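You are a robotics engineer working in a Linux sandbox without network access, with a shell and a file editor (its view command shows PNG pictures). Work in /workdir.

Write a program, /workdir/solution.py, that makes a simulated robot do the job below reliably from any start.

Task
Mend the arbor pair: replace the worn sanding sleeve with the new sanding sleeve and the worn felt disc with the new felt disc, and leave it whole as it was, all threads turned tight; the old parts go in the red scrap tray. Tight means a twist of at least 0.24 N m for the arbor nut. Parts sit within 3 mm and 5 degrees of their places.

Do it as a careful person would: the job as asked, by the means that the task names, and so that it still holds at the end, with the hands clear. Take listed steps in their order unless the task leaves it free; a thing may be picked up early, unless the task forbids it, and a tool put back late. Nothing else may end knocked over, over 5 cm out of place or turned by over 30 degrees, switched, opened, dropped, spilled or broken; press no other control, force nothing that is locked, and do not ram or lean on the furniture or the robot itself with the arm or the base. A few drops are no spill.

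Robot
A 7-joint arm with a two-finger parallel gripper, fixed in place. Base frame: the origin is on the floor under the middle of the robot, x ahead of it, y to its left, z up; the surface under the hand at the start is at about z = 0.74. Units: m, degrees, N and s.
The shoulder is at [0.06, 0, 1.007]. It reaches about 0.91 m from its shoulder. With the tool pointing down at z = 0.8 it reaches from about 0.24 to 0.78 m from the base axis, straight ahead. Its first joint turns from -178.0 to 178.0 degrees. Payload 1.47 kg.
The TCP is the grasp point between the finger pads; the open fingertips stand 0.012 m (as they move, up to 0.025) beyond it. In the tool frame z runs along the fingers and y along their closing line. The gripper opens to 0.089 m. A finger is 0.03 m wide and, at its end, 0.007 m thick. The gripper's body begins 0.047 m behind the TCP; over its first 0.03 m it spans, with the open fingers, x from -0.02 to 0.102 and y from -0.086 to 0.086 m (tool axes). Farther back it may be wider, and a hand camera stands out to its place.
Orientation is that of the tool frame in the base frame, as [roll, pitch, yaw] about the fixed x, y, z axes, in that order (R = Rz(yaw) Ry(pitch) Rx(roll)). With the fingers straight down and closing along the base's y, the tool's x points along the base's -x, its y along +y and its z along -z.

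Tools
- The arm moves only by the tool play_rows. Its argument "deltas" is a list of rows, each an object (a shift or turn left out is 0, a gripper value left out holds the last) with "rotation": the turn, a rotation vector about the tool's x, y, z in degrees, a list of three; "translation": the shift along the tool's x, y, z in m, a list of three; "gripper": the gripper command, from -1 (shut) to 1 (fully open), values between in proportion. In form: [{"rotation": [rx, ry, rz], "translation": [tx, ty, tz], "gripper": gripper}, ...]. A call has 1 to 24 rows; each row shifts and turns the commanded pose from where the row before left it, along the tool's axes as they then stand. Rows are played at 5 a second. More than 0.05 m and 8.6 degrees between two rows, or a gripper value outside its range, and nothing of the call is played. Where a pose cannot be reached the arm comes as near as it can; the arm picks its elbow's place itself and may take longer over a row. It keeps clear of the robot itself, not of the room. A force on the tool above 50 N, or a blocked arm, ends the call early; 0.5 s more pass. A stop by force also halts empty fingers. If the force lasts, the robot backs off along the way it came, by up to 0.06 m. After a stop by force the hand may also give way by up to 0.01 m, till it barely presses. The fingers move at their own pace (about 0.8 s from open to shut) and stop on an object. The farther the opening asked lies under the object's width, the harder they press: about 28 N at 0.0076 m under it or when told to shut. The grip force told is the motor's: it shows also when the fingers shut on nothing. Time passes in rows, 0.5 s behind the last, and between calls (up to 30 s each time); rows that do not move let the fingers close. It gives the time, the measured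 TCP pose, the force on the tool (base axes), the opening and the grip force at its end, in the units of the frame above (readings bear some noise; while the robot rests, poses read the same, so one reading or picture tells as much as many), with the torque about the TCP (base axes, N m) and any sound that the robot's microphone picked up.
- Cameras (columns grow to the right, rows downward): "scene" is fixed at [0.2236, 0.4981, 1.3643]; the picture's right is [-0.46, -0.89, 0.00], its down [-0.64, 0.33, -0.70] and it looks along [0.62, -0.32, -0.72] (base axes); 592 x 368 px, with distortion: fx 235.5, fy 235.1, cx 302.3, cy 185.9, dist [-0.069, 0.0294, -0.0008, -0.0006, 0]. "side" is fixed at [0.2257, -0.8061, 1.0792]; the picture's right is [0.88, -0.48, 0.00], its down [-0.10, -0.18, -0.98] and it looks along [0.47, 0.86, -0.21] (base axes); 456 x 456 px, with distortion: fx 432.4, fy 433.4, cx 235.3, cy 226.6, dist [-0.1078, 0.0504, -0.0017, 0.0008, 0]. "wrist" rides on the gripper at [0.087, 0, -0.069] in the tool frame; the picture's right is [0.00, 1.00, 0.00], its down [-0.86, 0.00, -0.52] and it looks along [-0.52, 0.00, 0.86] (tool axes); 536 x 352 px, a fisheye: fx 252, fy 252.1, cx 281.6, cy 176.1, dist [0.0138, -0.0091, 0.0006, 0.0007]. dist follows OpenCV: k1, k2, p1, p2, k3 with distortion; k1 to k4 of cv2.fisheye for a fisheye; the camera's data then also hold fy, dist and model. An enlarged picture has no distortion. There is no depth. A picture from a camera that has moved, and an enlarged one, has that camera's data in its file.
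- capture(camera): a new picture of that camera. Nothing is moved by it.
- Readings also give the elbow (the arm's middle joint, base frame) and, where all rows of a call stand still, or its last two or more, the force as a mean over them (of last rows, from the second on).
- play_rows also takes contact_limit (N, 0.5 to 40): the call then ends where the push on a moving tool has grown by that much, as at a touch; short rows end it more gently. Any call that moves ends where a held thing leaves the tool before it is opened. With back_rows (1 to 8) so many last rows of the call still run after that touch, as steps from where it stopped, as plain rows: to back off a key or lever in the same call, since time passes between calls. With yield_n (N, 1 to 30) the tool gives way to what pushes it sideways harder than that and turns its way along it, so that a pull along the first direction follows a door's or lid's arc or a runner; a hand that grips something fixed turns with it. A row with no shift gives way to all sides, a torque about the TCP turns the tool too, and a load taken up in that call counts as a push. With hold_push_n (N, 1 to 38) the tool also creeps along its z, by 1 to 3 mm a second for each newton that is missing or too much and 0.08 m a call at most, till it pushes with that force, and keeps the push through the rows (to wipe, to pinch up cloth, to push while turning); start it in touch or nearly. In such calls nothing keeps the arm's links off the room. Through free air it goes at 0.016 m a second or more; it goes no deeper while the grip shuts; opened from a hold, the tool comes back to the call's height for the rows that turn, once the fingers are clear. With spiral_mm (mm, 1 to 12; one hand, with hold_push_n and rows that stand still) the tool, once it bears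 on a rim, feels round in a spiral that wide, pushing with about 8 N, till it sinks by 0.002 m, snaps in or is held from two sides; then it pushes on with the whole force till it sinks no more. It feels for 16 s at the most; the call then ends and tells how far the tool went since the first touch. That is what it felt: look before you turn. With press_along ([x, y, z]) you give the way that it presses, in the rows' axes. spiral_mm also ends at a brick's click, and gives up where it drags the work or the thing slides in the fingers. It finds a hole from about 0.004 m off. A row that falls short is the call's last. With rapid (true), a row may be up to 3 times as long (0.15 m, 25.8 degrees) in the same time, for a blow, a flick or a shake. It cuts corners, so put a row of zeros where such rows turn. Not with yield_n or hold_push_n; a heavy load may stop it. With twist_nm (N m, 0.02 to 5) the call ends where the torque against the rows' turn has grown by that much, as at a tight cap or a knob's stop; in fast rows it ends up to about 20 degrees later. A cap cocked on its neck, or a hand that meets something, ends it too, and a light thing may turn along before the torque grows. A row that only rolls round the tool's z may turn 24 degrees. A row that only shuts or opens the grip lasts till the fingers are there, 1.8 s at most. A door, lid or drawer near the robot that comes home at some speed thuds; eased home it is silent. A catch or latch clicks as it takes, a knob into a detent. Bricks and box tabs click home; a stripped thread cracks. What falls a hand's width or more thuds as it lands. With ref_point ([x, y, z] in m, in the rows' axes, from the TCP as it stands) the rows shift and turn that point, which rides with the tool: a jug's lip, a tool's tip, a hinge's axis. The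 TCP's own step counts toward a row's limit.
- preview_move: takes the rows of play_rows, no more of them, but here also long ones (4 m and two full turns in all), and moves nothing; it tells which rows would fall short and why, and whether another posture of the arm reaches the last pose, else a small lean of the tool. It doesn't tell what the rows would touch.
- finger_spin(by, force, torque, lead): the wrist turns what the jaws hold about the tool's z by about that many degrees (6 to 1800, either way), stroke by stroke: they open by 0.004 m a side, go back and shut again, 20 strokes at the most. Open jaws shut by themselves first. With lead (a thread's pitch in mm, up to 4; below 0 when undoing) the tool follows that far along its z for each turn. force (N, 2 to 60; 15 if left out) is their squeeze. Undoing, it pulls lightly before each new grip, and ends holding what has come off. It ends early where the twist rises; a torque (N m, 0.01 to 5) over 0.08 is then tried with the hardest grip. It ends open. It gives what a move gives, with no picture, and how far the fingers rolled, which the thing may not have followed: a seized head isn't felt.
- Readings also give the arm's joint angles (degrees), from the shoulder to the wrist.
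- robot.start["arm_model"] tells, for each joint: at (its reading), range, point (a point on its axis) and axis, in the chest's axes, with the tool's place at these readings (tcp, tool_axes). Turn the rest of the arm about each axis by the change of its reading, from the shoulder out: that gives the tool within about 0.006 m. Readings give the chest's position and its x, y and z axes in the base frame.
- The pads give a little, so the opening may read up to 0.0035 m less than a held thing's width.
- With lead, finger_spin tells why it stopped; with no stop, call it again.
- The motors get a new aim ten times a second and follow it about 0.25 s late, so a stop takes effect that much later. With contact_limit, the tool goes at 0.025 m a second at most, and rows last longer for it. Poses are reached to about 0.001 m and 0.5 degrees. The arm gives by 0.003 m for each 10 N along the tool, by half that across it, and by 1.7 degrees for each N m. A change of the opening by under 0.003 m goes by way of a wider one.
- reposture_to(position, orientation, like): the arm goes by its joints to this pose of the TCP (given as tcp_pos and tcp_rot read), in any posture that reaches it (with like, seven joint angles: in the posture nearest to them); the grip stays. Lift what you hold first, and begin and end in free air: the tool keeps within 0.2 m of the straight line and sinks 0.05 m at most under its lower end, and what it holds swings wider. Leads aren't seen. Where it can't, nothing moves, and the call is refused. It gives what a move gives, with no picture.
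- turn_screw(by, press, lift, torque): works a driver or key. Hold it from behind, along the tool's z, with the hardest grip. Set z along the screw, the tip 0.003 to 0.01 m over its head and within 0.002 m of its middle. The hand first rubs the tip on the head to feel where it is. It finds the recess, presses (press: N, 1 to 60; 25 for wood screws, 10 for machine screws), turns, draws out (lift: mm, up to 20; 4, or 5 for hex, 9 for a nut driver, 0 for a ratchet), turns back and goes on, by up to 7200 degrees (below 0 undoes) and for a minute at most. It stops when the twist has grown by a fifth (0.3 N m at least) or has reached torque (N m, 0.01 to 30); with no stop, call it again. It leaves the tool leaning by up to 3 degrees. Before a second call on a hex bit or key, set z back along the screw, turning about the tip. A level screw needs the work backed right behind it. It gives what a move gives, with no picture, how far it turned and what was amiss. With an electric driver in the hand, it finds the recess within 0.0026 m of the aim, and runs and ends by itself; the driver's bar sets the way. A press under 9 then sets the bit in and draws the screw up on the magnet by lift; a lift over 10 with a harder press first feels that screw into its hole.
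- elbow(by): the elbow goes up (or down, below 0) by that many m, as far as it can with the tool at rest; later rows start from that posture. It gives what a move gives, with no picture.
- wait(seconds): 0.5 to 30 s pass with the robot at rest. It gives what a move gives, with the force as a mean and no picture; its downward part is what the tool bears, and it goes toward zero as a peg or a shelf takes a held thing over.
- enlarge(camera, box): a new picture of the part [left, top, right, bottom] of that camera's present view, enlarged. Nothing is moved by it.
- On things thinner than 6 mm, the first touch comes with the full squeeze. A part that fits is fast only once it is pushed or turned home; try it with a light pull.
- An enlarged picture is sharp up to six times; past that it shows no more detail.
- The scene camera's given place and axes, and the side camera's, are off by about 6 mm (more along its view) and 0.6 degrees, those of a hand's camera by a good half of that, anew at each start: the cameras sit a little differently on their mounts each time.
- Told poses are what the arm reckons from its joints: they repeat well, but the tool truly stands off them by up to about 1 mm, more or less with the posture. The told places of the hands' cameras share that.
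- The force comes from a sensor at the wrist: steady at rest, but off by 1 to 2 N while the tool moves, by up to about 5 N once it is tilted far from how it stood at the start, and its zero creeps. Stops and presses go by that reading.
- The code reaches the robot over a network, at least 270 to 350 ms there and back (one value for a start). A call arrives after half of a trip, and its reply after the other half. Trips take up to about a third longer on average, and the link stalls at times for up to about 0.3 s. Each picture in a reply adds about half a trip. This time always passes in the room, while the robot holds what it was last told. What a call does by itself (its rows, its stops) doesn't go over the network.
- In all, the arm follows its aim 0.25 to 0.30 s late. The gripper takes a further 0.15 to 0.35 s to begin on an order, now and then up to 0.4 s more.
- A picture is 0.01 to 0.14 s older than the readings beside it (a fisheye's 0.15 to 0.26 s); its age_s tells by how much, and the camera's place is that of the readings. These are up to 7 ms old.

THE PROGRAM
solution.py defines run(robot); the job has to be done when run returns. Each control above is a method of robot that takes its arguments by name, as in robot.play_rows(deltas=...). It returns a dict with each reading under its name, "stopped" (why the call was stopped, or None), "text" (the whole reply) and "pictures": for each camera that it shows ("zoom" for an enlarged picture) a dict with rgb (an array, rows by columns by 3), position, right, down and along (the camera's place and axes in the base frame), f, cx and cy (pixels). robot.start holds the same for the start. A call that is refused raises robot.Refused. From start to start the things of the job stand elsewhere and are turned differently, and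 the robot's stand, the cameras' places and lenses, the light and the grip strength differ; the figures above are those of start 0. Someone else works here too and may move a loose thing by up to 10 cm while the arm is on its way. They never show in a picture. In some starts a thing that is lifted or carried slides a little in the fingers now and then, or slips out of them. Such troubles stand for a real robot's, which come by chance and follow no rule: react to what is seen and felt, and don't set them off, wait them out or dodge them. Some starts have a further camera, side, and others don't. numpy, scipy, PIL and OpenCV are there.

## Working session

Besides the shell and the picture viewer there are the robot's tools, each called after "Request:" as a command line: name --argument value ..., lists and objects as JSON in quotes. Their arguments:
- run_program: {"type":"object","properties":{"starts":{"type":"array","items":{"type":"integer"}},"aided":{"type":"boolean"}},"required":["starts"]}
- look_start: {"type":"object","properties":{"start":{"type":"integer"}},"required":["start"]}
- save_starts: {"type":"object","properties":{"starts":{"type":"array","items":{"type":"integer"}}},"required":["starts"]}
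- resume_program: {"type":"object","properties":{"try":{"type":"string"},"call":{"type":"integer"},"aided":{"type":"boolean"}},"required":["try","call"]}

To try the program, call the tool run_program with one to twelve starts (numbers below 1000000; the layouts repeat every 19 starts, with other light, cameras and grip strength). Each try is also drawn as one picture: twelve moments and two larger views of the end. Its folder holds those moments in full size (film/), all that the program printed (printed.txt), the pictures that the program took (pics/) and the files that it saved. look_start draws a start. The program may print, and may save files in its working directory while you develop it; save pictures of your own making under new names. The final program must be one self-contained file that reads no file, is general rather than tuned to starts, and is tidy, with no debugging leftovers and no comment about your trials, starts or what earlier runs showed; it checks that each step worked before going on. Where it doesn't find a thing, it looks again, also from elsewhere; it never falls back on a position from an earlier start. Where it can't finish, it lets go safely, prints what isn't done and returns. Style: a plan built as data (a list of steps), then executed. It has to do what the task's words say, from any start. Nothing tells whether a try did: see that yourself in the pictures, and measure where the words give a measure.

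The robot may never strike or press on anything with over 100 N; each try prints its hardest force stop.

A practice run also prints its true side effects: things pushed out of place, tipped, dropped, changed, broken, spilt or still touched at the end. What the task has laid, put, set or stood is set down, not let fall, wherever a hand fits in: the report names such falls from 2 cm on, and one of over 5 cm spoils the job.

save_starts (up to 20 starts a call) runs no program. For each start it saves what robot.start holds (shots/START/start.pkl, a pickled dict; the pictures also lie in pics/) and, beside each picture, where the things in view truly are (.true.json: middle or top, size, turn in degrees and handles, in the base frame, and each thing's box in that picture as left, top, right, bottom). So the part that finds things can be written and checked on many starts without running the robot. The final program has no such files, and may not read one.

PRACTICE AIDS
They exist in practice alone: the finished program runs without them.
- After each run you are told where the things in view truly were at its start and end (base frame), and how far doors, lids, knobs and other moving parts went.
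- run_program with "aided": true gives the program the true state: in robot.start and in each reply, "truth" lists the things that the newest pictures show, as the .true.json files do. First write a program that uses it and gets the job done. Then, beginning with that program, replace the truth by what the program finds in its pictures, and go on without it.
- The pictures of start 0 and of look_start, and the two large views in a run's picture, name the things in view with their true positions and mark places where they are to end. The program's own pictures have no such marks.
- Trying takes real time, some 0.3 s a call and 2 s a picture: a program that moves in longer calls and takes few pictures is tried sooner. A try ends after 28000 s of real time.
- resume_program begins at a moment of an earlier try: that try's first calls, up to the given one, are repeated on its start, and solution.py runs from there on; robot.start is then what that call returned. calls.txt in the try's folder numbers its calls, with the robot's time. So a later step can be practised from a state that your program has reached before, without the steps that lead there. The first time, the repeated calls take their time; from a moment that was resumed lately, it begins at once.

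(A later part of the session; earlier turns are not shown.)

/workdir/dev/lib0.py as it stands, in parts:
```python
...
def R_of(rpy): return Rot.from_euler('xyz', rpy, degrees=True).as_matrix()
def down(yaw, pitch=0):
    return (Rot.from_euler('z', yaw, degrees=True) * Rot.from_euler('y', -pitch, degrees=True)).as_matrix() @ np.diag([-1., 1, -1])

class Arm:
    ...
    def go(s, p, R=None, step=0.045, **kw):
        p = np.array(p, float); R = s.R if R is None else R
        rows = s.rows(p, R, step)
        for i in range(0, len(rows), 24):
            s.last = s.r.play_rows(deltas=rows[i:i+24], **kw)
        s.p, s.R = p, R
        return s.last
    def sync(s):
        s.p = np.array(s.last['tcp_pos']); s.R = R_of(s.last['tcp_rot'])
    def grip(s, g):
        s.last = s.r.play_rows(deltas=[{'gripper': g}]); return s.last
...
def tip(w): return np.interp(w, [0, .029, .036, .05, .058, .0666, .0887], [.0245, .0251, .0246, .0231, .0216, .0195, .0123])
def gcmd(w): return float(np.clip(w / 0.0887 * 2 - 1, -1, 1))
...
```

View /workdir/dev/m.png

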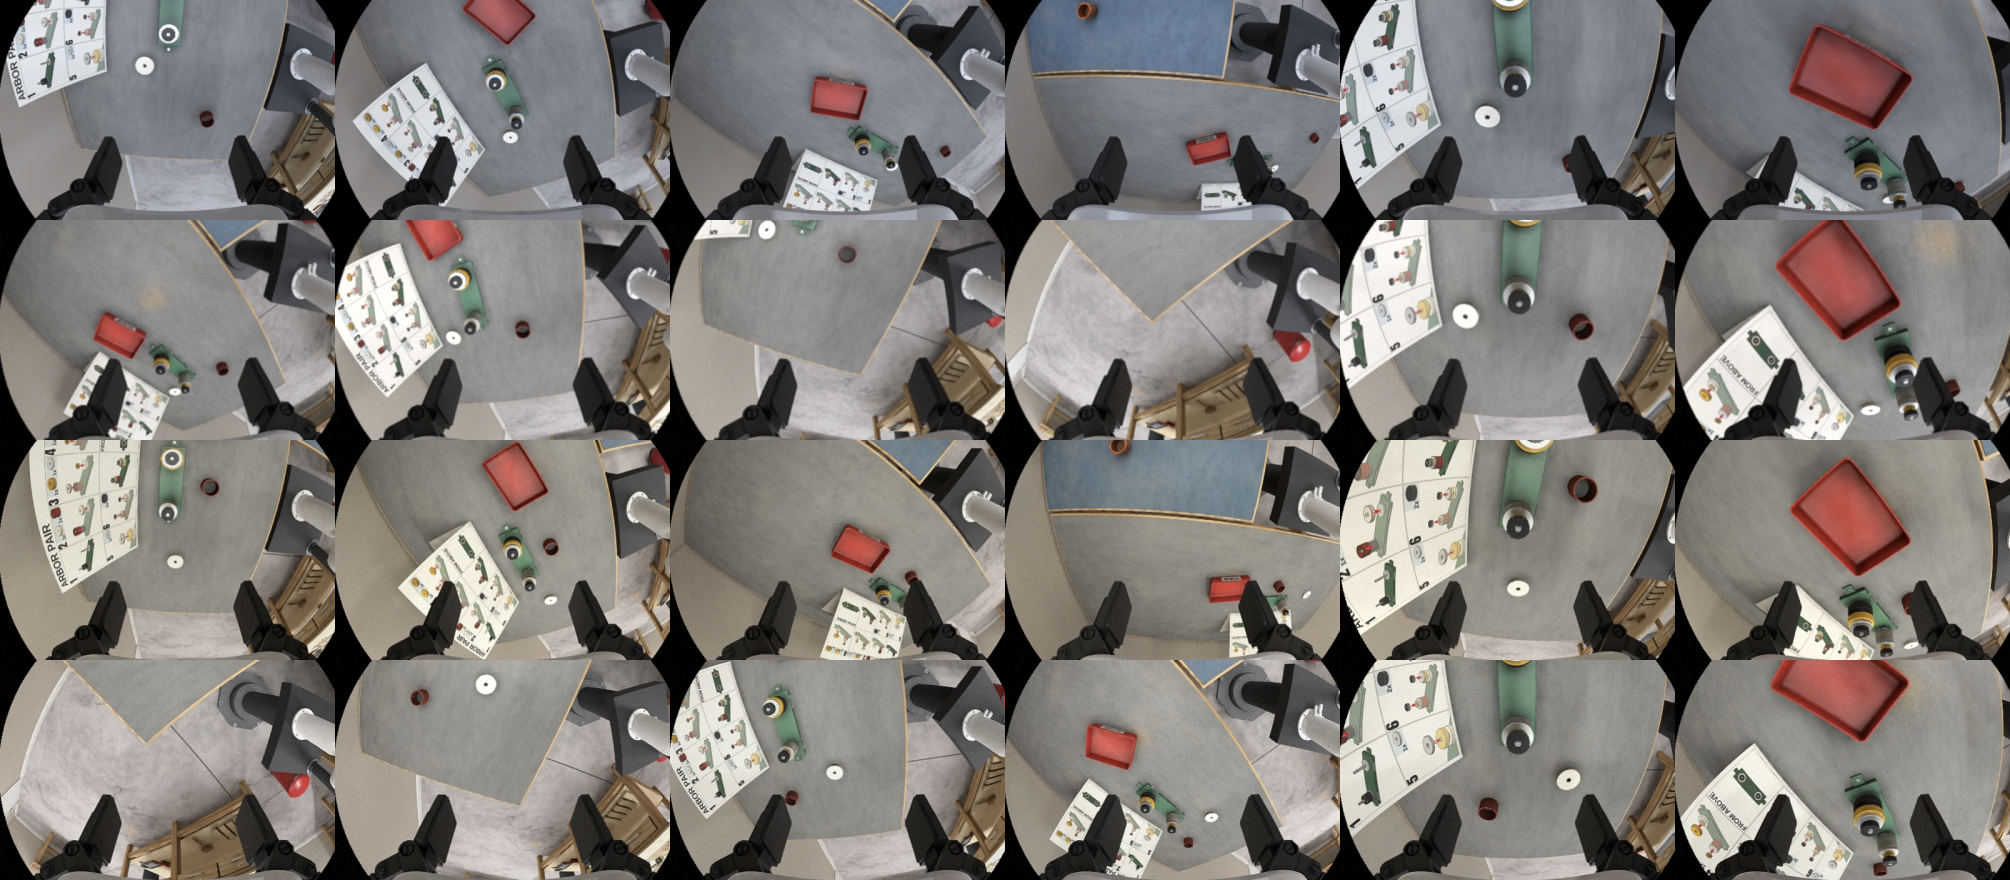

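```bash
cd /workdir; cat dev/lib0.py > solution.py; cat >> solution.py <<'EOF'

def run(robot):
    a = Arm(robot)
    T = {}
    out = open('ev.txt', 'w')
    def note(r):
        t = r['truth']; t = t['things'] if isinstance(t, dict) else t
        for x in t:
            if x['name'].startswith('new') or x['name'] == 'arbor scrap': T[x['name']] = x
            if x['name'] == 'arbor nut': T['nut%.3f' % x['centre'][2]] = x
    note(robot.start)
    sh = np.array([0.06, 0])
    def az(p): return np.degrees(np.arctan2(*(np.array(p[:2]) - sh)[::-1]))
    def polar(r, t): return sh + r * np.array([np.cos(np.radians(t)), np.sin(np.radians(t))])
    t0 = az(a.p)
    a.last = robot.reposture_to(position=[*polar(0.42, t0), 1.05], orientation=[180, 0, float((t0 + 90 + 360) % 360 - 180)], like=[t0, -10, 0, 110, 0, 80, 90]); a.last = robot.wait(seconds=0.5); a.sync()
    def log(tag, n, pic=True):
        note(robot.capture(camera='wrist') if pic else a.last)
        x = T[n]; r = a.last
        rel = R_of(r['tcp_rot']).T @ (np.array(x['centre']) - r['tcp_pos'])
        print(tag, n, r['time'], x['centre'], x['tilt'], 'rel', np.round(rel * 1000), 'w', r['grip_width'], r['finger_force'], r['stopped'], r['text'].split('chest axes')[1][58:].strip(), T['arbor scrap']['top'], file=out, flush=True)
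    home = {n: np.array(T[n]['centre'][:2]) for n in T if n.startswith('new')}
    S = np.array(T['nut0.833']['centre'][:2]); B = np.array(T['nut0.827']['centre'][:2])
    for k in range(3):
        for n in home:
            d, h = T[n]['size'][0], T[n]['size'][2]
            gz = tip(d) + (0.003 if h < 0.02 else 0.02)
            if np.linalg.norm(home[n] - sh) > 0.69: continue
            log('far', n, False)
            for j in range(3):
                c = np.array(T[n]['centre'][:2])
                a.go([*a.p[:2], max(a.p[2], 0.9)]); a.go([*c, 0.9], down(az(c) + 90)); a.grip(gcmd(d + 0.02)); a.sync(); a.go([*c, 0.84]); log('hover', n)
                if np.linalg.norm(np.array(T[n]['centre'][:2]) - c) < 0.002: break
            if T[n]['tilt'] > 10 or T[n]['centre'][2] < 0.7: continue
            a.go([*c, 0.74 + gz], step=0.02); log('low', n, False); a.grip(-1); log('grip', n, False)
            a.go([*c, 0.9], step=0.03); log('lift', n)
            m = (S + B) / 2
            a.go([*m, 0.9], down(az(m) + 90)); log('carry', n)
            a.go([*home[n], 0.9], down(az(home[n]) + 90)); log('back', n, False)
            a.go([*home[n], 0.755 + gz]); log('down', n); a.go([*home[n], 0.736 + gz], step=0.004, contact_limit=3); a.p[2] = a.last['tcp_pos'][2]
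            a.grip(gcmd(d + 0.02)); a.go([*home[n], 0.9]); log('put', n)
EOF
```

```text
(no output)
```

Request:
run_program --starts '[8,9,10,11,13,16,28,29]' --aided true

```text
start 8: the program ran to its end; ended at 171 s after 110 calls; force stops 0; side effects: none; picture: runs/008_start8/film.png
truly, at the start (base frame, m): new sanding sleeve middle [0.587, 0.33, 0.759], turned -112.0 degrees; new felt disc middle [0.607, 0.2, 0.748], turned 24.0 degrees; waxed felt disc middle [0.56, -0.06, 0.804], turned -90.0 degrees; flange middle [0.56, 0.08, 0.81], turned -90.0 degrees; brass spacer middle [0.56, 0.08, 0.82], turned -90.0 degrees; flange middle [0.56, -0.06, 0.816], turned -90.0 degrees; brass spacer middle [0.56, -0.06, 0.79], turned -90.0 degrees; arbor nut middle [0.56, 0.08, 0.833], turned -90.0 degrees; arbor nut middle [0.56, -0.06, 0.827], turned -90.0 degrees; worn sanding sleeve middle [0.56, 0.08, 0.787], turned -90.0 degrees; worn felt disc middle [0.56, -0.06, 0.776], turned -90.0 degrees; arbor scrap top [0.623, -0.21, 0.744], turned -120.0 degrees
truly, at the end (base frame, m): new sanding sleeve middle [0.586, 0.33, 0.759], turned -112.0 degrees; new felt disc middle [0.608, 0.2, 0.748], turned 25.0 degrees; waxed felt disc middle [0.56, -0.06, 0.804], turned -90.0 degrees; flange middle [0.56, 0.08, 0.81], turned -90.0 degrees; brass spacer middle [0.56, 0.08, 0.82], turned -90.0 degrees; flange middle [0.56, -0.06, 0.816], turned -90.0 degrees; brass spacer middle [0.56, -0.06, 0.79], turned -90.0 degrees; arbor nut middle [0.56, 0.08, 0.833], turned -90.0 degrees; arbor nut middle [0.56, -0.06, 0.827], turned -90.0 degrees; worn sanding sleeve middle [0.56, 0.08, 0.787], turned -90.0 degrees; worn felt disc middle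 [0.56, -0.06, 0.776], turned -90.0 degrees; arbor scrap top [0.623, -0.21, 0.744], turned -120.0 degrees; leaflet middle [0.857, 0.013, 0.873], turned -90.0 degrees; red scrap tray middle [0.623, -0.21, 0.76], turned -120.0 degrees

start 9: the program ran to its end; ended at 159 s after 110 calls; force stops 0; side effects: none; picture: runs/008_start9/film.png
truly, at the start (base frame, m): new sanding sleeve middle [0.568, 0.247, 0.759], turned 141.0 degrees; new felt disc middle [0.447, 0.052, 0.748], turned -75.0 degrees; waxed felt disc middle [0.56, -0.06, 0.804], turned -90.0 degrees; flange middle [0.56, 0.08, 0.81], turned -90.0 degrees; brass spacer middle [0.56, 0.08, 0.82], turned -90.0 degrees; flange middle [0.56, -0.06, 0.816], turned -90.0 degrees; brass spacer middle [0.56, -0.06, 0.79], turned -90.0 degrees; arbor nut middle [0.56, 0.08, 0.833], turned -90.0 degrees; arbor nut middle [0.56, -0.06, 0.827], turned -90.0 degrees; worn sanding sleeve middle [0.56, 0.08, 0.787], turned -90.0 degrees; worn felt disc middle [0.56, -0.06, 0.776], turned -90.0 degrees; arbor scrap top [0.614, -0.225, 0.744], turned -83.0 degrees; red scrap tray middle [0.614, -0.225, 0.76], turned -83.0 degrees
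truly, at the end (base frame, m): new sanding sleeve middle [0.568, 0.248, 0.759], turned 141.0 degrees; new felt disc middle [0.448, 0.052, 0.748], turned -72.0 degrees; waxed felt disc middle [0.56, -0.06, 0.804], turned -90.0 degrees; flange middle [0.56, 0.08, 0.81], turned -90.0 degrees; brass spacer middle [0.56, 0.08, 0.82], turned -90.0 degrees; flange middle [0.56, -0.06, 0.816], turned -90.0 degrees; brass spacer middle [0.56, -0.06, 0.79], turned -90.0 degrees; arbor nut middle [0.56, 0.08, 0.833], turned -90.0 degrees; arbor nut middle [0.56, -0.06, 0.827], turned -90.0 degrees; worn sanding sleeve middle [0.56, 0.08, 0.787], turned -90.0 degrees; worn felt disc middle [0.56, -0.06, 0.776], turned -90.0 degrees; arbor scrap top [0.614, -0.225, 0.744], turned -83.0 degrees; red scrap tray middle [0.614, -0.225, 0.76], turned -83.0 degrees; leaflet middle [0.85, 0.027, 0.873], turned -94.0 degrees

start 10: the program ran to its end; ended at 168 s after 110 calls; force stops 0; side effects: none; picture: runs/008_start10/film.png
truly, at the start (base frame, m): new sanding sleeve middle [0.59, -0.303, 0.759], turned 171.0 degrees; new felt disc middle [0.574, -0.178, 0.748], turned -100.0 degrees; waxed felt disc middle [0.389, -0.474, 0.804], turned -135.0 degrees; flange middle [0.488, -0.375, 0.81], turned -135.0 degrees; brass spacer middle [0.488, -0.375, 0.82], turned -135.0 degrees; flange middle [0.389, -0.474, 0.816], turned -135.0 degrees; brass spacer middle [0.389, -0.474, 0.79], turned -135.0 degrees; arbor nut middle [0.488, -0.375, 0.833], turned -135.0 degrees; arbor nut middle [0.389, -0.474, 0.827], turned -135.0 degrees; worn sanding sleeve middle [0.488, -0.375, 0.787], turned -135.0 degrees; worn felt disc middle [0.389, -0.474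, 0.776], turned -135.0 degrees; arbor scrap top [0.21, -0.555, 0.744], turned -109.0 degrees; red scrap tray middle [0.21, -0.555, 0.76], turned -109.0 degrees
truly, at the end (base frame, m): new sanding sleeve middle [0.59, -0.302, 0.759], turned 171.0 degrees; new felt disc middle [0.573, -0.178, 0.748], turned -98.0 degrees; waxed felt disc middle [0.389, -0.474, 0.804], turned -135.0 degrees; flange middle [0.488, -0.375, 0.81], turned -135.0 degrees; brass spacer middle [0.488, -0.375, 0.82], turned -135.0 degrees; flange middle [0.389, -0.474, 0.816], turned -135.0 degrees; brass spacer middle [0.389, -0.474, 0.79], turned -135.0 degrees; arbor nut middle [0.488, -0.375, 0.833], turned -135.0 degrees; arbor nut middle [0.389, -0.474, 0.827], turned -135.0 degrees; worn sanding sleeve middle [0.488, -0.375, 0.787], turned -135.0 degrees; worn felt disc middle [0.389, -0.474, 0.776], turned -135.0 degrees; arbor scrap top [0.21, -0.555, 0.744], turned -109.0 degrees

start 11: the program ran to its end; ended at 155 s after 110 calls; force stops 0; side effects: none; picture: runs/008_start11/film.png
truly, at the start (base frame, m): new sanding sleeve middle [0.338, -0.357, 0.759], turned 50.0 degrees; new felt disc middle [0.586, -0.294, 0.748], turned 25.0 degrees; waxed felt disc middle [0.389, -0.474, 0.804], turned -135.0 degrees; flange middle [0.488, -0.375, 0.81], turned -135.0 degrees; brass spacer middle [0.488, -0.375, 0.82], turned -135.0 degrees; flange middle [0.389, -0.474, 0.816], turned -135.0 degrees; arbor nut middle [0.488, -0.375, 0.833], turned -135.0 degrees; arbor nut middle [0.389, -0.474, 0.827], turned -135.0 degrees; worn sanding sleeve middle [0.488, -0.375, 0.787], turned -135.0 degrees; worn felt disc middle [0.389, -0.474,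 0.776], turned -135.0 degrees; arbor scrap top [0.251, -0.66, 0.744], turned -132.0 degrees
truly, at the end (base frame, m): new sanding sleeve middle [0.338, -0.357, 0.759], turned 50.0 degrees; new felt disc middle [0.586, -0.295, 0.748], turned 27.0 degrees; waxed felt disc middle [0.389, -0.474, 0.804], turned -135.0 degrees; flange middle [0.488, -0.375, 0.81], turned -135.0 degrees; brass spacer middle [0.488, -0.375, 0.82], turned -135.0 degrees; flange middle [0.389, -0.474, 0.816], turned -135.0 degrees; arbor nut middle [0.488, -0.375, 0.833], turned -135.0 degrees; arbor nut middle [0.389, -0.474, 0.827], turned -135.0 degrees; worn sanding sleeve middle [0.488, -0.375, 0.787], turned -135.0 degrees; worn felt disc middle [0.389, -0.474, 0.776], turned -135.0 degrees; arbor scrap top [0.251, -0.66, 0.744], turned -132.0 degrees; leaflet middle [0.604, -0.642, 0.873], turned -137.0 degrees

start 13: the program ran to its end; ended at 161 s after 110 calls; force stops 0; side effects: none; picture: runs/008_start13/film.png
truly, at the start (base frame, m): new sanding sleeve middle [0.409, 0.253, 0.759], turned 36.0 degrees; new felt disc middle [0.468, 0.351, 0.748], turned 71.0 degrees; waxed felt disc middle [0.56, -0.06, 0.804], turned -90.0 degrees; flange middle [0.56, 0.08, 0.81], turned -90.0 degrees; brass spacer middle [0.56, 0.08, 0.82], turned -90.0 degrees; flange middle [0.56, -0.06, 0.816], turned -90.0 degrees; brass spacer middle [0.56, -0.06, 0.79], turned -90.0 degrees; arbor nut middle [0.56, 0.08, 0.833], turned -90.0 degrees; arbor nut middle [0.56, -0.06, 0.827], turned -90.0 degrees; worn sanding sleeve middle [0.56, 0.08, 0.787], turned -90.0 degrees; worn felt disc middle [0.56, -0.06, 0.776], turned -90.0 degrees; arbor scrap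 top [0.482, -0.238, 0.744], turned -114.0 degrees; red scrap tray middle [0.482, -0.238, 0.76], turned -114.0 degrees
truly, at the end (base frame, m): new sanding sleeve middle [0.409, 0.251, 0.759], turned 37.0 degrees; new felt disc middle [0.469, 0.351, 0.748], turned 73.0 degrees; waxed felt disc middle [0.56, -0.06, 0.804], turned -90.0 degrees; flange middle [0.56, 0.08, 0.81], turned -90.0 degrees; brass spacer middle [0.56, 0.08, 0.82], turned -90.0 degrees; flange middle [0.56, -0.06, 0.816], turned -90.0 degrees; brass spacer middle [0.56, -0.06, 0.79], turned -90.0 degrees; arbor nut middle [0.56, 0.08, 0.833], turned -90.0 degrees; arbor nut middle [0.56, -0.06, 0.827], turned -90.0 degrees; worn sanding sleeve middle [0.56, 0.08, 0.787], turned -90.0 degrees; worn felt disc middle [0.56, -0.06, 0.776], turned -90.0 degrees; arbor scrap top [0.482, -0.238, 0.744], turned -114.0 degrees

start 16: the program ran to its end; ended at 168 s after 120 calls; force stops 0; side effects: none; picture: runs/008_start16/film.png
truly, at the start (base frame, m): new sanding sleeve middle [0.602, 0.246, 0.759], turned 17.0 degrees; new felt disc middle [0.522, 0.344, 0.748], turned 94.0 degrees; waxed felt disc middle [0.56, -0.06, 0.804], turned -90.0 degrees; flange middle [0.56, 0.08, 0.81], turned -90.0 degrees; brass spacer middle [0.56, 0.08, 0.82], turned -90.0 degrees; flange middle [0.56, -0.06, 0.816], turned -90.0 degrees; brass spacer middle [0.56, -0.06, 0.79], turned -90.0 degrees; arbor nut middle [0.56, 0.08, 0.833], turned -90.0 degrees; arbor nut middle [0.56, -0.06, 0.827], turned -90.0 degrees; worn sanding sleeve middle [0.56, 0.08, 0.787], turned -90.0 degrees; worn felt disc middle [0.56, -0.06, 0.776], turned -90.0 degrees; arbor scrap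 top [0.622, -0.266, 0.744], turned -102.0 degrees
truly, at the end (base frame, m): new sanding sleeve middle [0.603, 0.247, 0.759], turned 9.0 degrees; new felt disc middle [0.523, 0.343, 0.748], turned 93.0 degrees; waxed felt disc middle [0.56, -0.06, 0.804], turned -90.0 degrees; flange middle [0.56, 0.08, 0.81], turned -90.0 degrees; brass spacer middle [0.56, 0.08, 0.82], turned -90.0 degrees; flange middle [0.56, -0.06, 0.816], turned -90.0 degrees; brass spacer middle [0.56, -0.06, 0.79], turned -90.0 degrees; arbor nut middle [0.56, 0.08, 0.833], turned -90.0 degrees; arbor nut middle [0.56, -0.06, 0.827], turned -90.0 degrees; worn sanding sleeve middle [0.56, 0.08, 0.787], turned -90.0 degrees; worn felt disc middle [0.56, -0.06, 0.776], turned -90.0 degrees

start 28: the program ran to its end; ended at 156 s after 110 calls; force stops 0; side effects: none; picture: runs/008_start28/film.png
truly, at the start (base frame, m): new sanding sleeve middle [0.568, 0.247, 0.759], turned 141.0 degrees; new felt disc middle [0.447, 0.052, 0.748], turned -75.0 degrees; waxed felt disc middle [0.56, -0.06, 0.804], turned -90.0 degrees; flange middle [0.56, 0.08, 0.81], turned -90.0 degrees; brass spacer middle [0.56, 0.08, 0.82], turned -90.0 degrees; flange middle [0.56, -0.06, 0.816], turned -90.0 degrees; brass spacer middle [0.56, -0.06, 0.79], turned -90.0 degrees; arbor nut middle [0.56, 0.08, 0.833], turned -90.0 degrees; arbor nut middle [0.56, -0.06, 0.827], turned -90.0 degrees; worn sanding sleeve middle [0.56, 0.08, 0.787], turned -90.0 degrees; worn felt disc middle [0.56, -0.06, 0.776], turned -90.0 degrees; arbor scrap top [0.614, -0.225, 0.744], turned -83.0 degrees; red scrap tray middle [0.614, -0.225, 0.76], turned -83.0 degrees
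truly, at the end (base frame, m): new sanding sleeve middle [0.568, 0.248, 0.759], turned 142.0 degrees; new felt disc middle [0.447, 0.052, 0.748], turned -74.0 degrees; waxed felt disc middle [0.56, -0.06, 0.804], turned -90.0 degrees; flange middle [0.56, 0.08, 0.81], turned -90.0 degrees; brass spacer middle [0.56, 0.08, 0.82], turned -90.0 degrees; flange middle [0.56, -0.06, 0.816], turned -90.0 degrees; brass spacer middle [0.56, -0.06, 0.79], turned -90.0 degrees; arbor nut middle [0.56, 0.08, 0.833], turned -90.0 degrees; arbor nut middle [0.56, -0.06, 0.827], turned -90.0 degrees; worn sanding sleeve middle [0.56, 0.08, 0.787], turned -90.0 degrees; worn felt disc middle [0.56, -0.06, 0.776], turned -90.0 degrees; arbor scrap top [0.614, -0.225, 0.744], turned -83.0 degrees; red scrap tray middle [0.614, -0.225, 0.76], turned -83.0 degrees; leaflet middle [0.85, 0.027, 0.873], turned -94.0 degrees

start 29: the program ran to its end; ended at 164 s after 110 calls; force stops 0; side effects: none; picture: runs/008_start29/film.png
truly, at the start (base frame, m): new sanding sleeve middle [0.59, -0.303, 0.759], turned 171.0 degrees; new felt disc middle [0.574, -0.179, 0.748], turned -100.0 degrees; waxed felt disc middle [0.389, -0.474, 0.804], turned -135.0 degrees; flange middle [0.488, -0.375, 0.81], turned -135.0 degrees; brass spacer middle [0.488, -0.375, 0.82], turned -135.0 degrees; flange middle [0.389, -0.474, 0.816], turned -135.0 degrees; arbor nut middle [0.488, -0.375, 0.833], turned -135.0 degrees; arbor nut middle [0.389, -0.474, 0.827], turned -135.0 degrees; worn sanding sleeve middle [0.488, -0.375, 0.787], turned -135.0 degrees; worn felt disc middle [0.389, -0.474, 0.776], turned -135.0 degrees; arbor scrap top [0.21, -0.555, 0.744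], turned -109.0 degrees; leaflet middle [0.533, -0.639, 0.873], turned -135.0 degrees; red scrap tray middle [0.21, -0.555, 0.76], turned -109.0 degrees
truly, at the end (base frame, m): new sanding sleeve middle [0.59, -0.303, 0.759], turned 172.0 degrees; new felt disc middle [0.574, -0.18, 0.748], turned -100.0 degrees; waxed felt disc middle [0.389, -0.474, 0.804], turned -135.0 degrees; flange middle [0.488, -0.375, 0.81], turned -135.0 degrees; brass spacer middle [0.488, -0.375, 0.82], turned -135.0 degrees; flange middle [0.389, -0.474, 0.816], turned -135.0 degrees; arbor nut middle [0.488, -0.375, 0.833], turned -135.0 degrees; arbor nut middle [0.389, -0.474, 0.827], turned -135.0 degrees; worn sanding sleeve middle [0.488, -0.375, 0.787], turned -135.0 degrees; worn felt disc middle [0.389, -0.474, 0.776], turned -135.0 degrees; arbor scrap top [0.21, -0.555, 0.744], turned -109.0 degrees
```

```bash
cd /workdir; head -20 runs/008_start8/ev.txt | cut -c1-130
```

```text
far new sanding sleeve 6.7 [0.587, 0.33, 0.759] 0 rel [-226. -160.  291.] w 0.0889 0.0 None  [0.623, -0.21, 0.744]
hover new sanding sleeve 12.9 [0.587, 0.33, 0.759] 0 rel [ 0. -0. 81.] w 0.07 0.0 None  [0.623, -0.21, 0.744]
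low new sanding sleeve 14.9 [0.587, 0.33, 0.759] 0 rel [ 0.  1. 24.] w 0.07 0.0 None  [0.623, -0.21, 0.744]
grip new sanding sleeve 16.9 [0.586, 0.33, 0.759] 0 rel [-1.  1. 24.] w 0.0488 27.5 None  [0.623, -0.21, 0.744]
lift new sanding sleeve 18.7 [0.587, 0.331, 0.876] 0 rel [-1. -0. 24.] w 0.0488 28.0 None  [0.623, -0.21, 0.744]
carry new sanding sleeve 21.8 [0.559, 0.01, 0.876] 0 rel [ 0. -0. 23.] w 0.0488 27.2 None  [0.623, -0.21, 0.744]
back new sanding sleeve 24.8 [0.587, 0.33, 0.875] 0 rel [-1. -0. 24.] w 0.0488 27.1 None ]] [0.623, -0.21, 0.744]
down new sanding sleeve 26.2 [0.586, 0.331, 0.773] 0 rel [-1.  1. 25.] w 0.0488 27.4 None  [0.623, -0.21, 0.744]
put new sanding sleeve 32.0 [0.587, 0.33, 0.759] 0 rel [  0.   0. 140.] w 0.0704 0.0 None ]] [0.623, -0.21, 0.744]
far new felt disc 32.0 [0.607, 0.2, 0.748] 0 rel [121.  52. 151.] w 0.0704 0.0 None ]] [0.623, -0.21, 0.744]
hover new felt disc 37.6 [0.607, 0.2, 0.748] 0 rel [ 1.  0. 92.] w 0.0783 0.0 None  [0.623, -0.21, 0.744]
low new felt disc 39.8 [0.607, 0.2, 0.748] 0 rel [-0.  0. 17.] w 0.0783 0.1 None  [0.623, -0.21, 0.744]
grip new felt disc 42.0 [0.607, 0.2, 0.748] 0 rel [-0.  0. 17.] w 0.0576 27.5 None  [0.623, -0.21, 0.744]
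lift new felt disc 43.8 [0.607, 0.201, 0.884] 0 rel [-1. -1. 16.] w 0.0576 27.5 None  [0.623, -0.21, 0.744]
carry new felt disc 46.2 [0.56, 0.01, 0.884] 0 rel [ 1. -1. 16.] w 0.0576 27.6 None  [0.623, -0.21, 0.744]
back new felt disc 48.6 [0.608, 0.201, 0.884] 0 rel [-1. -0. 16.] w 0.0576 28.0 None  [0.623, -0.21, 0.744]
down new felt disc 50.2 [0.607, 0.2, 0.763] 0 rel [ 0. -1. 17.] w 0.0576 27.7 None  [0.623, -0.21, 0.744]
put new felt disc 56.2 [0.607, 0.2, 0.748] 0 rel [ -0.   1. 153.] w 0.0777 0.2 None  [0.623, -0.21, 0.744]
far new sanding sleeve 56.2 [0.587, 0.33, 0.759] 0 rel [-129.  -25.  141.] w 0.0777 0.2 None  [0.623, -0.21, 0.744]
hover new sanding sleeve 63.5 [0.587, 0.33, 0.759] 0 rel [-0. -0. 80.] w 0.0695 0.1 None  [0.623, -0.21, 0.744]
```

```bash
cd /workdir; for s in 8 9 10 11 13 16 28 29; do echo "== $s"; grep -E "^(grip|lift|carry|back|down)" runs/008_start$s/ev.txt | python3 -c "
import sys,re
o=[]
for l in sys.stdin:
    m=re.search(r'\] (\S+) rel \[(.*?)\] w (\S+)',l); v=[int(float(x)) for x in m.group(2).split()]
    if l.startswith('grip'): o.append('|'+l.split()[2][0]); b=v
    if m.group(1)!='0' or max(abs(v[i]-b[i]) for i in range(3))>2: o.append(l.split()[0]+str((m.group(1),v,m.group(3))))
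print(' '.join(o))
"; done; grep -n -B2 -A8 "sleeve" runs/008_start16/ev.txt | grep -E "hover|far" | cut -c1-110 | head -20
```

```text
== 8
|s |f |s back('1', [-1, 0, 24], '0.0488') |f |s |f carry('1', [1, 0, 16], '0.0576') back('1', [1, 0, 17], '0.0576') down('1', [0, 0, 17], '0.0576')
== 9
|s |f carry('1', [1, 1, 17], '0.0571') back('1', [1, 0, 17], '0.0571') down('1', [1, 0, 17], '0.0571') |s |f |s carry('1', [1, 0, 24], '0.0488') down('1', [0, 0, 24], '0.0488') |f carry('1', [0, 0, 18], '0.0571') back('1', [1, 0, 17], '0.0571') down('1', [1, 1, 18], '0.0571')
== 10
|s back('1', [-1, 0, 24], '0.0488') down('1', [0, 1, 24], '0.0488') |f back('0', [-22, -1, 152], '0.0') down('0', [-22, -1, 151], '0.0') |s |f |s |f
== 11
|s |f |s |f back('1', [0, 0, 17], '0.0573') down('1', [0, 1, 17], '0.0573') |s |f carry('2', [1, 0, 17], '0.0568') back('2', [-1, 0, 17], '0.0568') down('2', [0, 0, 18], '0.0568')
== 13
|s back('1', [-1, 0, 24], '0.0475') |f |s |f |s |f
== 16
|s |f carry('1', [0, 0, 16], '0.0568') back('1', [0, 0, 16], '0.0568') down('1', [0, 1, 17], '0.0568') |s |f back('1', [1, 0, 17], '0.0568') down('1', [1, 1, 17], '0.0568') |s back('1', [0, 0, 24], '0.0476') down('1', [0, 0, 24], '0.0476') |f
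== 28
|s carry('1', [0, 0, 24], '0.0487') back('1', [0, 0, 24], '0.0487') down('1', [0, 0, 24], '0.0487') |f |s |f |s |f back('1', [1, 0, 18], '0.0571') down('1', [1, 0, 18], '0.0571')
== 29
|s carry('1', [1, 0, 25], '0.0488') back('1', [0, 0, 24], '0.0488') down('1', [1, 0, 24], '0.0488') |f back('1', [0, 0, 17], '0.0571') down('1', [0, 0, 17], '0.0571') |s down('1', [1, 0, 25], '0.0488') |f back('1', [0, 0, 16], '0.0571') down('1', [0, 1, 17], '0.0571') |s back('1', [1, 0, 24], '0.0488') down('1', [1, 0, 23], '0.0488') |f back('1', [0, 0, 17], '0.0571')
1:far new sanding sleeve 6.6 [0.602, 0.246, 0.759] 0 rel [ -46. -174.  291.] w 0.0887 0.0 None  [0.622, -0.266
2:hover new sanding sleeve 14.0 [0.602, 0.246, 0.759] 0 rel [-1. -0. 81.] w 0.07 0.0 None  [0.622, -0.266, 0.7
10-far new felt disc 32.5 [0.522, 0.344, 0.748] 0 rel [-123.   31.  153.] w 0.0704 0.0 None  [0.622, -0.266, 0
11-hover new felt disc 38.0 [0.522, 0.344, 0.748] 0 rel [ 0.  0. 93.] w 0.0784 0.0 None ]] [0.622, -0.266, 0.7
19:far new sanding sleeve 57.2 [0.602, 0.246, 0.759] 0 rel [126.  -5. 140.] w 0.078 0.0 None ]] [0.622, -0.266
20:hover new sanding sleeve 63.3 [0.543, 0.274, 0.759] 0 rel [-50.  43.  81.] w 0.07 0.1 None  [0.622, -0.266,
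21:hover new sanding sleeve 68.8 [0.525, 0.282, 0.759] 0 rel [-16.  12.  82.] w 0.07 0.0 None  [0.622, -0.266,
22:hover new sanding sleeve 73.8 [0.525, 0.282, 0.759] 0 rel [ 1. -0. 81.] w 0.07 0.0 None  [0.622, -0.266, 0.
30-far new felt disc 91.7 [0.522, 0.344, 0.748] 0 rel [-121.   31.  152.] w 0.07 0.1 None  [0.622, -0.266, 0.7
31-hover new felt disc 97.5 [0.522, 0.344, 0.748] 0 rel [ 0.  0. 92.] w 0.078 0.0 None  [0.622, -0.266, 0.744]
39:far new sanding sleeve 116.8 [0.602, 0.246, 0.759] 0 rel [126.  -6. 141.] w 0.078 0.1 None  [0.622, -0.266,
40:hover new sanding sleeve 122.6 [0.602, 0.246, 0.759] 0 rel [ 1.  1. 82.] w 0.07 0.0 None  [0.622, -0.266, 0
48-far new felt disc 140.6 [0.522, 0.344, 0.748] 0 rel [-121.   33.  152.] w 0.0695 0.0 None  [0.622, -0.266, 
49-hover new felt disc 146.4 [0.522, 0.344, 0.748] 0 rel [ 0.  1. 92.] w 0.0775 0.1 None  [0.622, -0.266, 0.74
```

```bash
cd /workdir; cat dev/lib0.py > solution.py; cat >> solution.py <<'EOF'

def run(robot):
    a = Arm(robot); out = open('ev.txt', 'w')
    def P(*x): print(*x, file=out, flush=True)
    def things():
        t = a.last['truth']; return t['things'] if isinstance(t, dict) else t
    def near(name, xy): return min([x for x in things() if x['name'] == name], key=lambda x: np.hypot(*(np.array(x['centre'][:2]) - xy)))
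    def extra(r): return r['text'].split('chest axes')[1].split('\n', 1)[1:] 
    S = np.array([0.56, 0.08]); B = np.array([0.56, -0.06])
    a.last = robot.reposture_to(position=[0.48, 0, 1.0], orientation=[180, 0, -90], like=[0, -10, 0, 110, 0, 80, 90]); a.last = robot.wait(seconds=0.5); a.sync()
    robot.capture(camera='wrist')
    def roll(deg, n, lead=0.0015, **kw):
        a.last = robot.play_rows(deltas=[{'rotation': [0, 0, deg / n], 'translation': [0, 0, lead * deg / n / 360]}] * n, **kw); return a.last
    a.go([*S, 0.9], down(130)); a.grip(gcmd(0.05)); a.sync(); a.go([*S, 0.854], down(130), step=0.01); a.grip(-1)
    for i in range(22):
        r = roll(2, 1, 0); w = robot.wait(seconds=0.5)
        P('tight', r['tcp_rot'][2], near('arbor nut', S)['yaw'], r['torque'][2], w['torque'][2], r['grip_width'], r['finger_force'], extra(r))
    a.grip(gcmd(0.05)); a.sync(); a.go([*S, 0.9]); a.go([*B, 0.9], down(40)); a.sync(); a.go([*B, 0.8485], down(40), step=0.01); a.grip(-1)
    for i in range(5):
        r = roll(-1, 1, 0); P('undo', r['tcp_rot'][2], near('arbor nut', B)['yaw'], r['torque'][2])
    roll(-235, 10)
    for i in range(12):
        a.last = robot.play_rows(deltas=[{'gripper': gcmd(0.044)}] + [{'rotation': [0, 0, 24]}] * 10 + [{}, {'gripper': -1}])
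        P('stroke', i + 1, a.last['time'], a.last['tcp_pos'], near('arbor nut', B)['foot_top_z'], a.last['wrist_force'])
        if i >= 7:
            z = a.last['tcp_pos'][2]
            a.last = robot.play_rows(deltas=[{'translation': [0, 0, -0.001]}] * 4, contact_limit=3); P(' pull', a.last['tcp_pos'][2] - z, a.last['wrist_force'], a.last['stopped'], near('arbor nut', B)['foot_top_z'])
            if not a.last['stopped']: break
        roll(-240, 10)
    a.sync(); a.go([*B, 0.89], down(80)); a.sync(); a.go([*B, 0.89], down(80))
    def trial(name, zs, offs):
        for dx, dy in offs:
            a.sync(); a.go([B[0] + dx, B[1] + dy, zs], down(80)); 
            a.go([B[0] + dx, B[1] + dy, zs - 0.018], step=0.002, contact_limit=4); x = near(name, B)
            P('ins', name, dx, dy, a.last['tcp_pos'], x['centre'], x['foot_top_z'], x['tilt'], a.last['wrist_force'], bool(a.last['stopped']))
            if x['foot_top_z'][0] > 0.834:
                a.last = robot.play_rows(deltas=[{}] * 3, hold_push_n=5, spiral_mm=5); x = near(name, B)
                P('   spiral', a.last['time'], a.last['tcp_pos'], x['centre'], x['foot_top_z'], x['tilt'], a.last['wrist_force'], extra(a.last))
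            a.sync(); a.go([*a.p[:2], zs + 0.003], step=0.005)
    trial('arbor nut', 0.868, [(0.001, 0), (0, 0.0015), (0.002, 0), (0, -0.003)])
    a.go([*B, 0.89]); a.go([0.45, -0.1, 0.89]); a.go([0.45, -0.1, 0.775]); a.go([0.45, -0.1, 0.76], step=0.002, contact_limit=3); a.sync(); a.grip(gcmd(0.066)); a.go([0.45, -0.1, 0.89])
    a.go([*B, 0.89], down(80)); a.sync(); a.go([*B, 0.8375], down(80), step=0.01); a.grip(-1); a.go([*B, 0.87], step=0.005)
    trial('flange', 0.866, [(0.001, 0), (0, 0.0015), (0.002, 0), (0, -0.003)])
    robot.enlarge(camera='wrist', box=[200, 120, 360, 280])
EOF
```

```text
(no output)
```

Request:
run_program --starts '[5]' --aided true

```text
start 5: the program ran to its end; ended at 274 s after 129 calls; force stops 0; side effects: arbor flange1 is still touched; picture: runs/009_start5/film.png
truly, at the start (base frame, m): new sanding sleeve middle [0.447, 0.009, 0.759], turned -62.0 degrees; new felt disc middle [0.525, 0.282, 0.748], turned -93.0 degrees; waxed felt disc middle [0.56, -0.06, 0.804], turned -90.0 degrees; flange middle [0.56, 0.08, 0.81], turned -90.0 degrees; brass spacer middle [0.56, 0.08, 0.82], turned -90.0 degrees; flange middle [0.56, -0.06, 0.816], turned -90.0 degrees; brass spacer middle [0.56, -0.06, 0.79], turned -90.0 degrees; arbor nut middle [0.56, 0.08, 0.833], turned -90.0 degrees; arbor nut middle [0.56, -0.06, 0.827], turned -90.0 degrees; worn sanding sleeve middle [0.56, 0.08, 0.787], turned -90.0 degrees; worn felt disc middle [0.56, -0.06, 0.776], turned -90.0 degrees; arbor scrap top [0.463, -0.25, 0.744], turned -82.0 degrees; red scrap tray middle [0.463, -0.25, 0.76], turned -82.0 degrees
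truly, at the end (base frame, m): new sanding sleeve middle [0.447, 0.009, 0.759], turned -62.0 degrees; new felt disc middle [0.525, 0.282, 0.748], turned -93.0 degrees; waxed felt disc middle [0.56, -0.06, 0.804], turned -90.0 degrees; flange middle [0.56, 0.08, 0.81], turned -98.0 degrees; brass spacer middle [0.56, 0.08, 0.82], turned -98.0 degrees; flange middle [0.56, -0.06, 0.847], turned -90.0 degrees; brass spacer middle [0.56, -0.06, 0.79], turned -90.0 degrees; arbor nut middle [0.56, 0.08, 0.833], turned -133.0 degrees; arbor nut middle [0.452, -0.101, 0.747], turned -175.0 degrees; worn sanding sleeve middle [0.56, 0.08, 0.787], turned -94.0 degrees; worn felt disc middle [0.56, -0.06, 0.776], turned -90.0 degrees; arbor scrap top [0.463, -0.25, 0.744], turned -82.0 degrees; leaflet middle [0.755, 0.024, 0.873], turned -91.0 degrees; red scrap tray middle [0.463, -0.25, 0.76], turned -82.0 degrees
```

```bash
cd /workdir; cat runs/009_start5/ev.txt | cut -c1-260
```

```text
tight -51.7 -92.0 0.12 0.06 0.0333 28.4 []
tight -53.8 -94.0 0.1 0.07 0.0333 27.8 []
tight -55.4 -96.0 0.15 0.06 0.0333 28.3 []
tight -57.5 -98.0 0.11 0.07 0.0333 27.4 []
tight -59.5 -100.0 0.13 0.05 0.0333 28.3 []
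tight -61.7 -102.0 0.13 0.08 0.0333 28.2 []
tight -63.6 -104.0 0.16 0.06 0.0333 28.2 []
tight -65.3 -106.0 0.15 0.06 0.0333 27.5 []
tight -67.5 -108.0 0.2 0.07 0.0333 27.6 []
tight -69.4 -110.0 0.17 0.08 0.0333 28.6 []
tight -71.3 -112.0 0.18 0.08 0.0333 27.8 []
tight -73.4 -114.0 0.21 0.08 0.0333 28.1 []
tight -75.3 -116.0 0.21 0.08 0.0333 27.8 []
tight -77.3 -118.0 0.21 0.09 0.0333 28.2 []
tight -79.3 -120.0 0.25 0.12 0.0333 27.7 []
tight -81.2 -122.0 0.27 0.13 0.0333 27.4 []
tight -83.0 -124.0 0.24 0.14 0.0333 28.2 []
tight -85.3 -126.0 0.28 0.19 0.0333 28.1 []
tight -87.0 -128.0 0.28 0.17 0.0333 27.8 []
tight -89.1 -130.0 0.37 0.11 0.0333 27.9 []
tight -90.8 -131.0 0.35 0.29 0.0333 28.4 []
tight -92.8 -132.0 0.39 0.23 0.0336 28.2 []
undo -139.1 -90.0 -0.07
undo -138.1 -90.0 -0.07
undo -137.2 -90.0 -0.06
undo -136.4 -89.0 -0.13
undo -135.0 -88.0 -0.12
stroke 1 91.8 [0.5596, -0.06, 0.8502] [0.821, 0.836] [-1.1, 0.5, 2.5]
stroke 2 99.8 [0.5604, -0.0594, 0.8506] [0.822, 0.837] [0.1, 0.1, 0.2]
stroke 3 108.2 [0.56, -0.0598, 0.8516] [0.823, 0.838] [1.0, 0.2, 0.0]
stroke 4 116.1 [0.5603, -0.0595, 0.8527] [0.824, 0.839] [0.6, -0.2, -0.1]
stroke 5 123.8 [0.5602, -0.0599, 0.8537] [0.825, 0.84] [0.3, 0.3, 0.0]
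stroke 6 132.2 [0.5598, -0.0599, 0.8546] [0.826, 0.841] [0.5, 0.2, 0.1]
stroke 7 140.7 [0.5604, -0.0595, 0.8555] [0.827, 0.842] [0.6, -0.2, 0.2]
stroke 8 149.0 [0.5603, -0.0597, 0.8566] [0.828, 0.843] [0.3, 0.1, -0.3]
 pull 0.0 [0.0, 0.2, -0.3] stopped in row 4: the force on the tool changed by as much as was asked; the commanded pose now lies on the row's line, as far along as the tool got [0.828, 0.843]
stroke 9 158.7 [0.5599, -0.0597, 0.8581] [0.829, 0.844] [0.1, 0.0, -0.3]
 pull 0.0 [0.0, 0.1, -0.3] stopped in row 4: the force on the tool changed by as much as was asked; the commanded pose now lies on the row's line, as far along as the tool got [0.829, 0.844]
stroke 10 168.1 [0.5598, -0.0599, 0.8593] [0.829, 0.844] [0.1, 0.2, -0.3]
 pull 0.0042000000000000925 [0.2, 0.2, -1.4] None [0.833, 0.848]
ins arbor nut 0.001 0 [0.5613, -0.0596, 0.8675] [0.562, -0.06, 0.845] [0.837, 0.852] 0 [0.2, 0.3, -0.3] True
   spiral 181.5 [0.5595, -0.06, 0.8594] [0.56, -0.06, 0.836] [0.829, 0.844] 0 [0.3, -0.2, 0.3] ['stopped in row 3: it sank and bears again, or is held from two sides; the commanded pose is now the measured one']
ins arbor nut 0 0.0015 [0.56, -0.0591, 0.8671] [0.561, -0.059, 0.844] [0.836, 0.852] 0 [-0.2, -0.1, -0.6] True
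   spiral 189.0 [0.5595, -0.0597, 0.8594] [0.56, -0.06, 0.836] [0.829, 0.844] 0 [0.4, -0.4, 0.2] ['stopped in row 3: it sank and bears again, or is held from two sides; the commanded pose is now the measured one']
ins arbor nut 0.002 0 [0.562, -0.0603, 0.8675] [0.563, -0.061, 0.845] [0.837, 0.852] 0 [0.2, 0.4, -0.2] True
   spiral 199.0 [0.5594, -0.0596, 0.8596] [0.56, -0.06, 0.836] [0.829, 0.844] 0 [0.3, -0.4, 0.2] ['stopped in row 3: it sank and bears again, or is held from two sides; the commanded pose is now the measured one']
ins arbor nut 0 -0.003 [0.5597, -0.0628, 0.8679] [0.56, -0.063, 0.844] [0.837, 0.852] 0 [0.2, 0.3, -0.3] True
   spiral 208.6 [0.5593, -0.0599, 0.8599] [0.56, -0.06, 0.836] [0.829, 0.844] 0 [0.7, 0.3, 0.2] ['stopped in row 3: it sank and bears again, or is held from two sides; the commanded pose is now the measured one']
ins flange 0.001 0 [0.56, -0.0604, 0.8609] [0.561, -0.06, 0.839] [0.835, 0.843] 1 [-0.6, 0.4, -0.4] True
   spiral 238.5 [0.5588, -0.0598, 0.8381] [0.56, -0.06, 0.816] [0.812, 0.82] 0 [-0.3, 0.9, 0.5] ['stopped in row 3: it sank and bears again, or is held from two sides; the commanded pose is now the measured one']
ins flange 0 0.0015 [0.5599, -0.0594, 0.8616] [0.561, -0.059, 0.839] [0.835, 0.844] 0 [-0.8, -0.9, 0.3] True
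   spiral 249.1 [0.5587, -0.0604, 0.8382] [0.56, -0.06, 0.816] [0.812, 0.821] 1 [0.4, 0.5, -0.3] ['stopped in row 3: it sank and bears again, or is held from two sides; the commanded pose is now the measured one']
ins flange 0.002 0 [0.5622, -0.06, 0.8632] [0.563, -0.06, 0.841] [0.837, 0.845] 0 [-0.2, 0.6, -0.2] True
   spiral 260.2 [0.5598, -0.0602, 0.8382] [0.561, -0.06, 0.816] [0.812, 0.82] 0 [0.1, 0.2, -0.4] ['stopped in row 3: it sank and bears again, or is held from two sides; the commanded pose is now the measured one']
ins flange 0 -0.003 [0.5599, -0.0618, 0.8618] [0.56, -0.061, 0.84] [0.836, 0.844] 0 [-0.1, 2.3, -0.1] True
   spiral 271.1 [0.559, -0.0607, 0.838] [0.56, -0.06, 0.816] [0.812, 0.82] 0 [0.4, 0.4, 0.0] ['stopped in row 3: it sank and bears again, or is held from two sides; the commanded pose is now the measured one']
```

```bash
cd /workdir; cat dev/lib0.py > solution.py; cat >> solution.py <<'EOF'

def run(robot):
    a = Arm(robot); out = open('ev.txt', 'w')
    def P(*x): print(*x, file=out, flush=True)
    def things():
        t = a.last['truth']; return t['things'] if isinstance(t, dict) else t
    def near(name, xy): return min([x for x in things() if x['name'] == name], key=lambda x: np.hypot(*(np.array(x['centre'][:2]) - xy)))
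    def extra(r): return r['text'].split('chest axes')[1].split('\n', 1)[1:] 
    S = np.array([0.56, 0.08]); B = np.array([0.56, -0.06])
    a.last = robot.reposture_to(position=[0.48, 0, 1.0], orientation=[180, 0, -90], like=[0, -10, 0, 110, 0, 80, 90]); a.last = robot.wait(seconds=0.5); a.sync()
    robot.capture(camera='wrist')
    def roll(deg, n, lead=0.0015, **kw):
        a.last = robot.play_rows(deltas=[{'rotation': [0, 0, deg / n], 'translation': [0, 0, lead * deg / n / 360]}] * n, **kw); return a.last
    for xy, z in ((S, 0.853), (B, 0.847)):
        a.go([*xy, 0.9], down(170)); a.grip(gcmd(0.05)); a.sync(); a.go([*xy, z], down(170), step=0.01)
        for thr in ((0.1, 0.15, 0.2, 0.25, 0.3, 0.35, 0.4, 0.5, 0.6, 0.7, 0.9) if xy is S else (0.45, 0.24, 0.3, 0.4, 0.45)):
            a.grip(-1); r0 = a.last; n0 = near('arbor nut', xy)['yaw']
            r = roll(48, 24, 0, twist_nm=thr) if xy is S else roll(72, 24, 0, twist_nm=thr)
            P(thr, 'hand', r0['tcp_rot'][2], r['tcp_rot'][2], 'nut', n0, near('arbor nut', xy)['yaw'], 'T', r0['torque'][2], r['torque'][2], r['grip_width'], r['finger_force'], str(extra(r))[:90])
            a.grip(gcmd(0.046))
            if (a.last['tcp_rot'][2] + 180) % 360 < 100: roll(-72, 3, 0)
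        a.sync(); a.go([*xy, 0.9])
EOF
```

```text
(no output)
```

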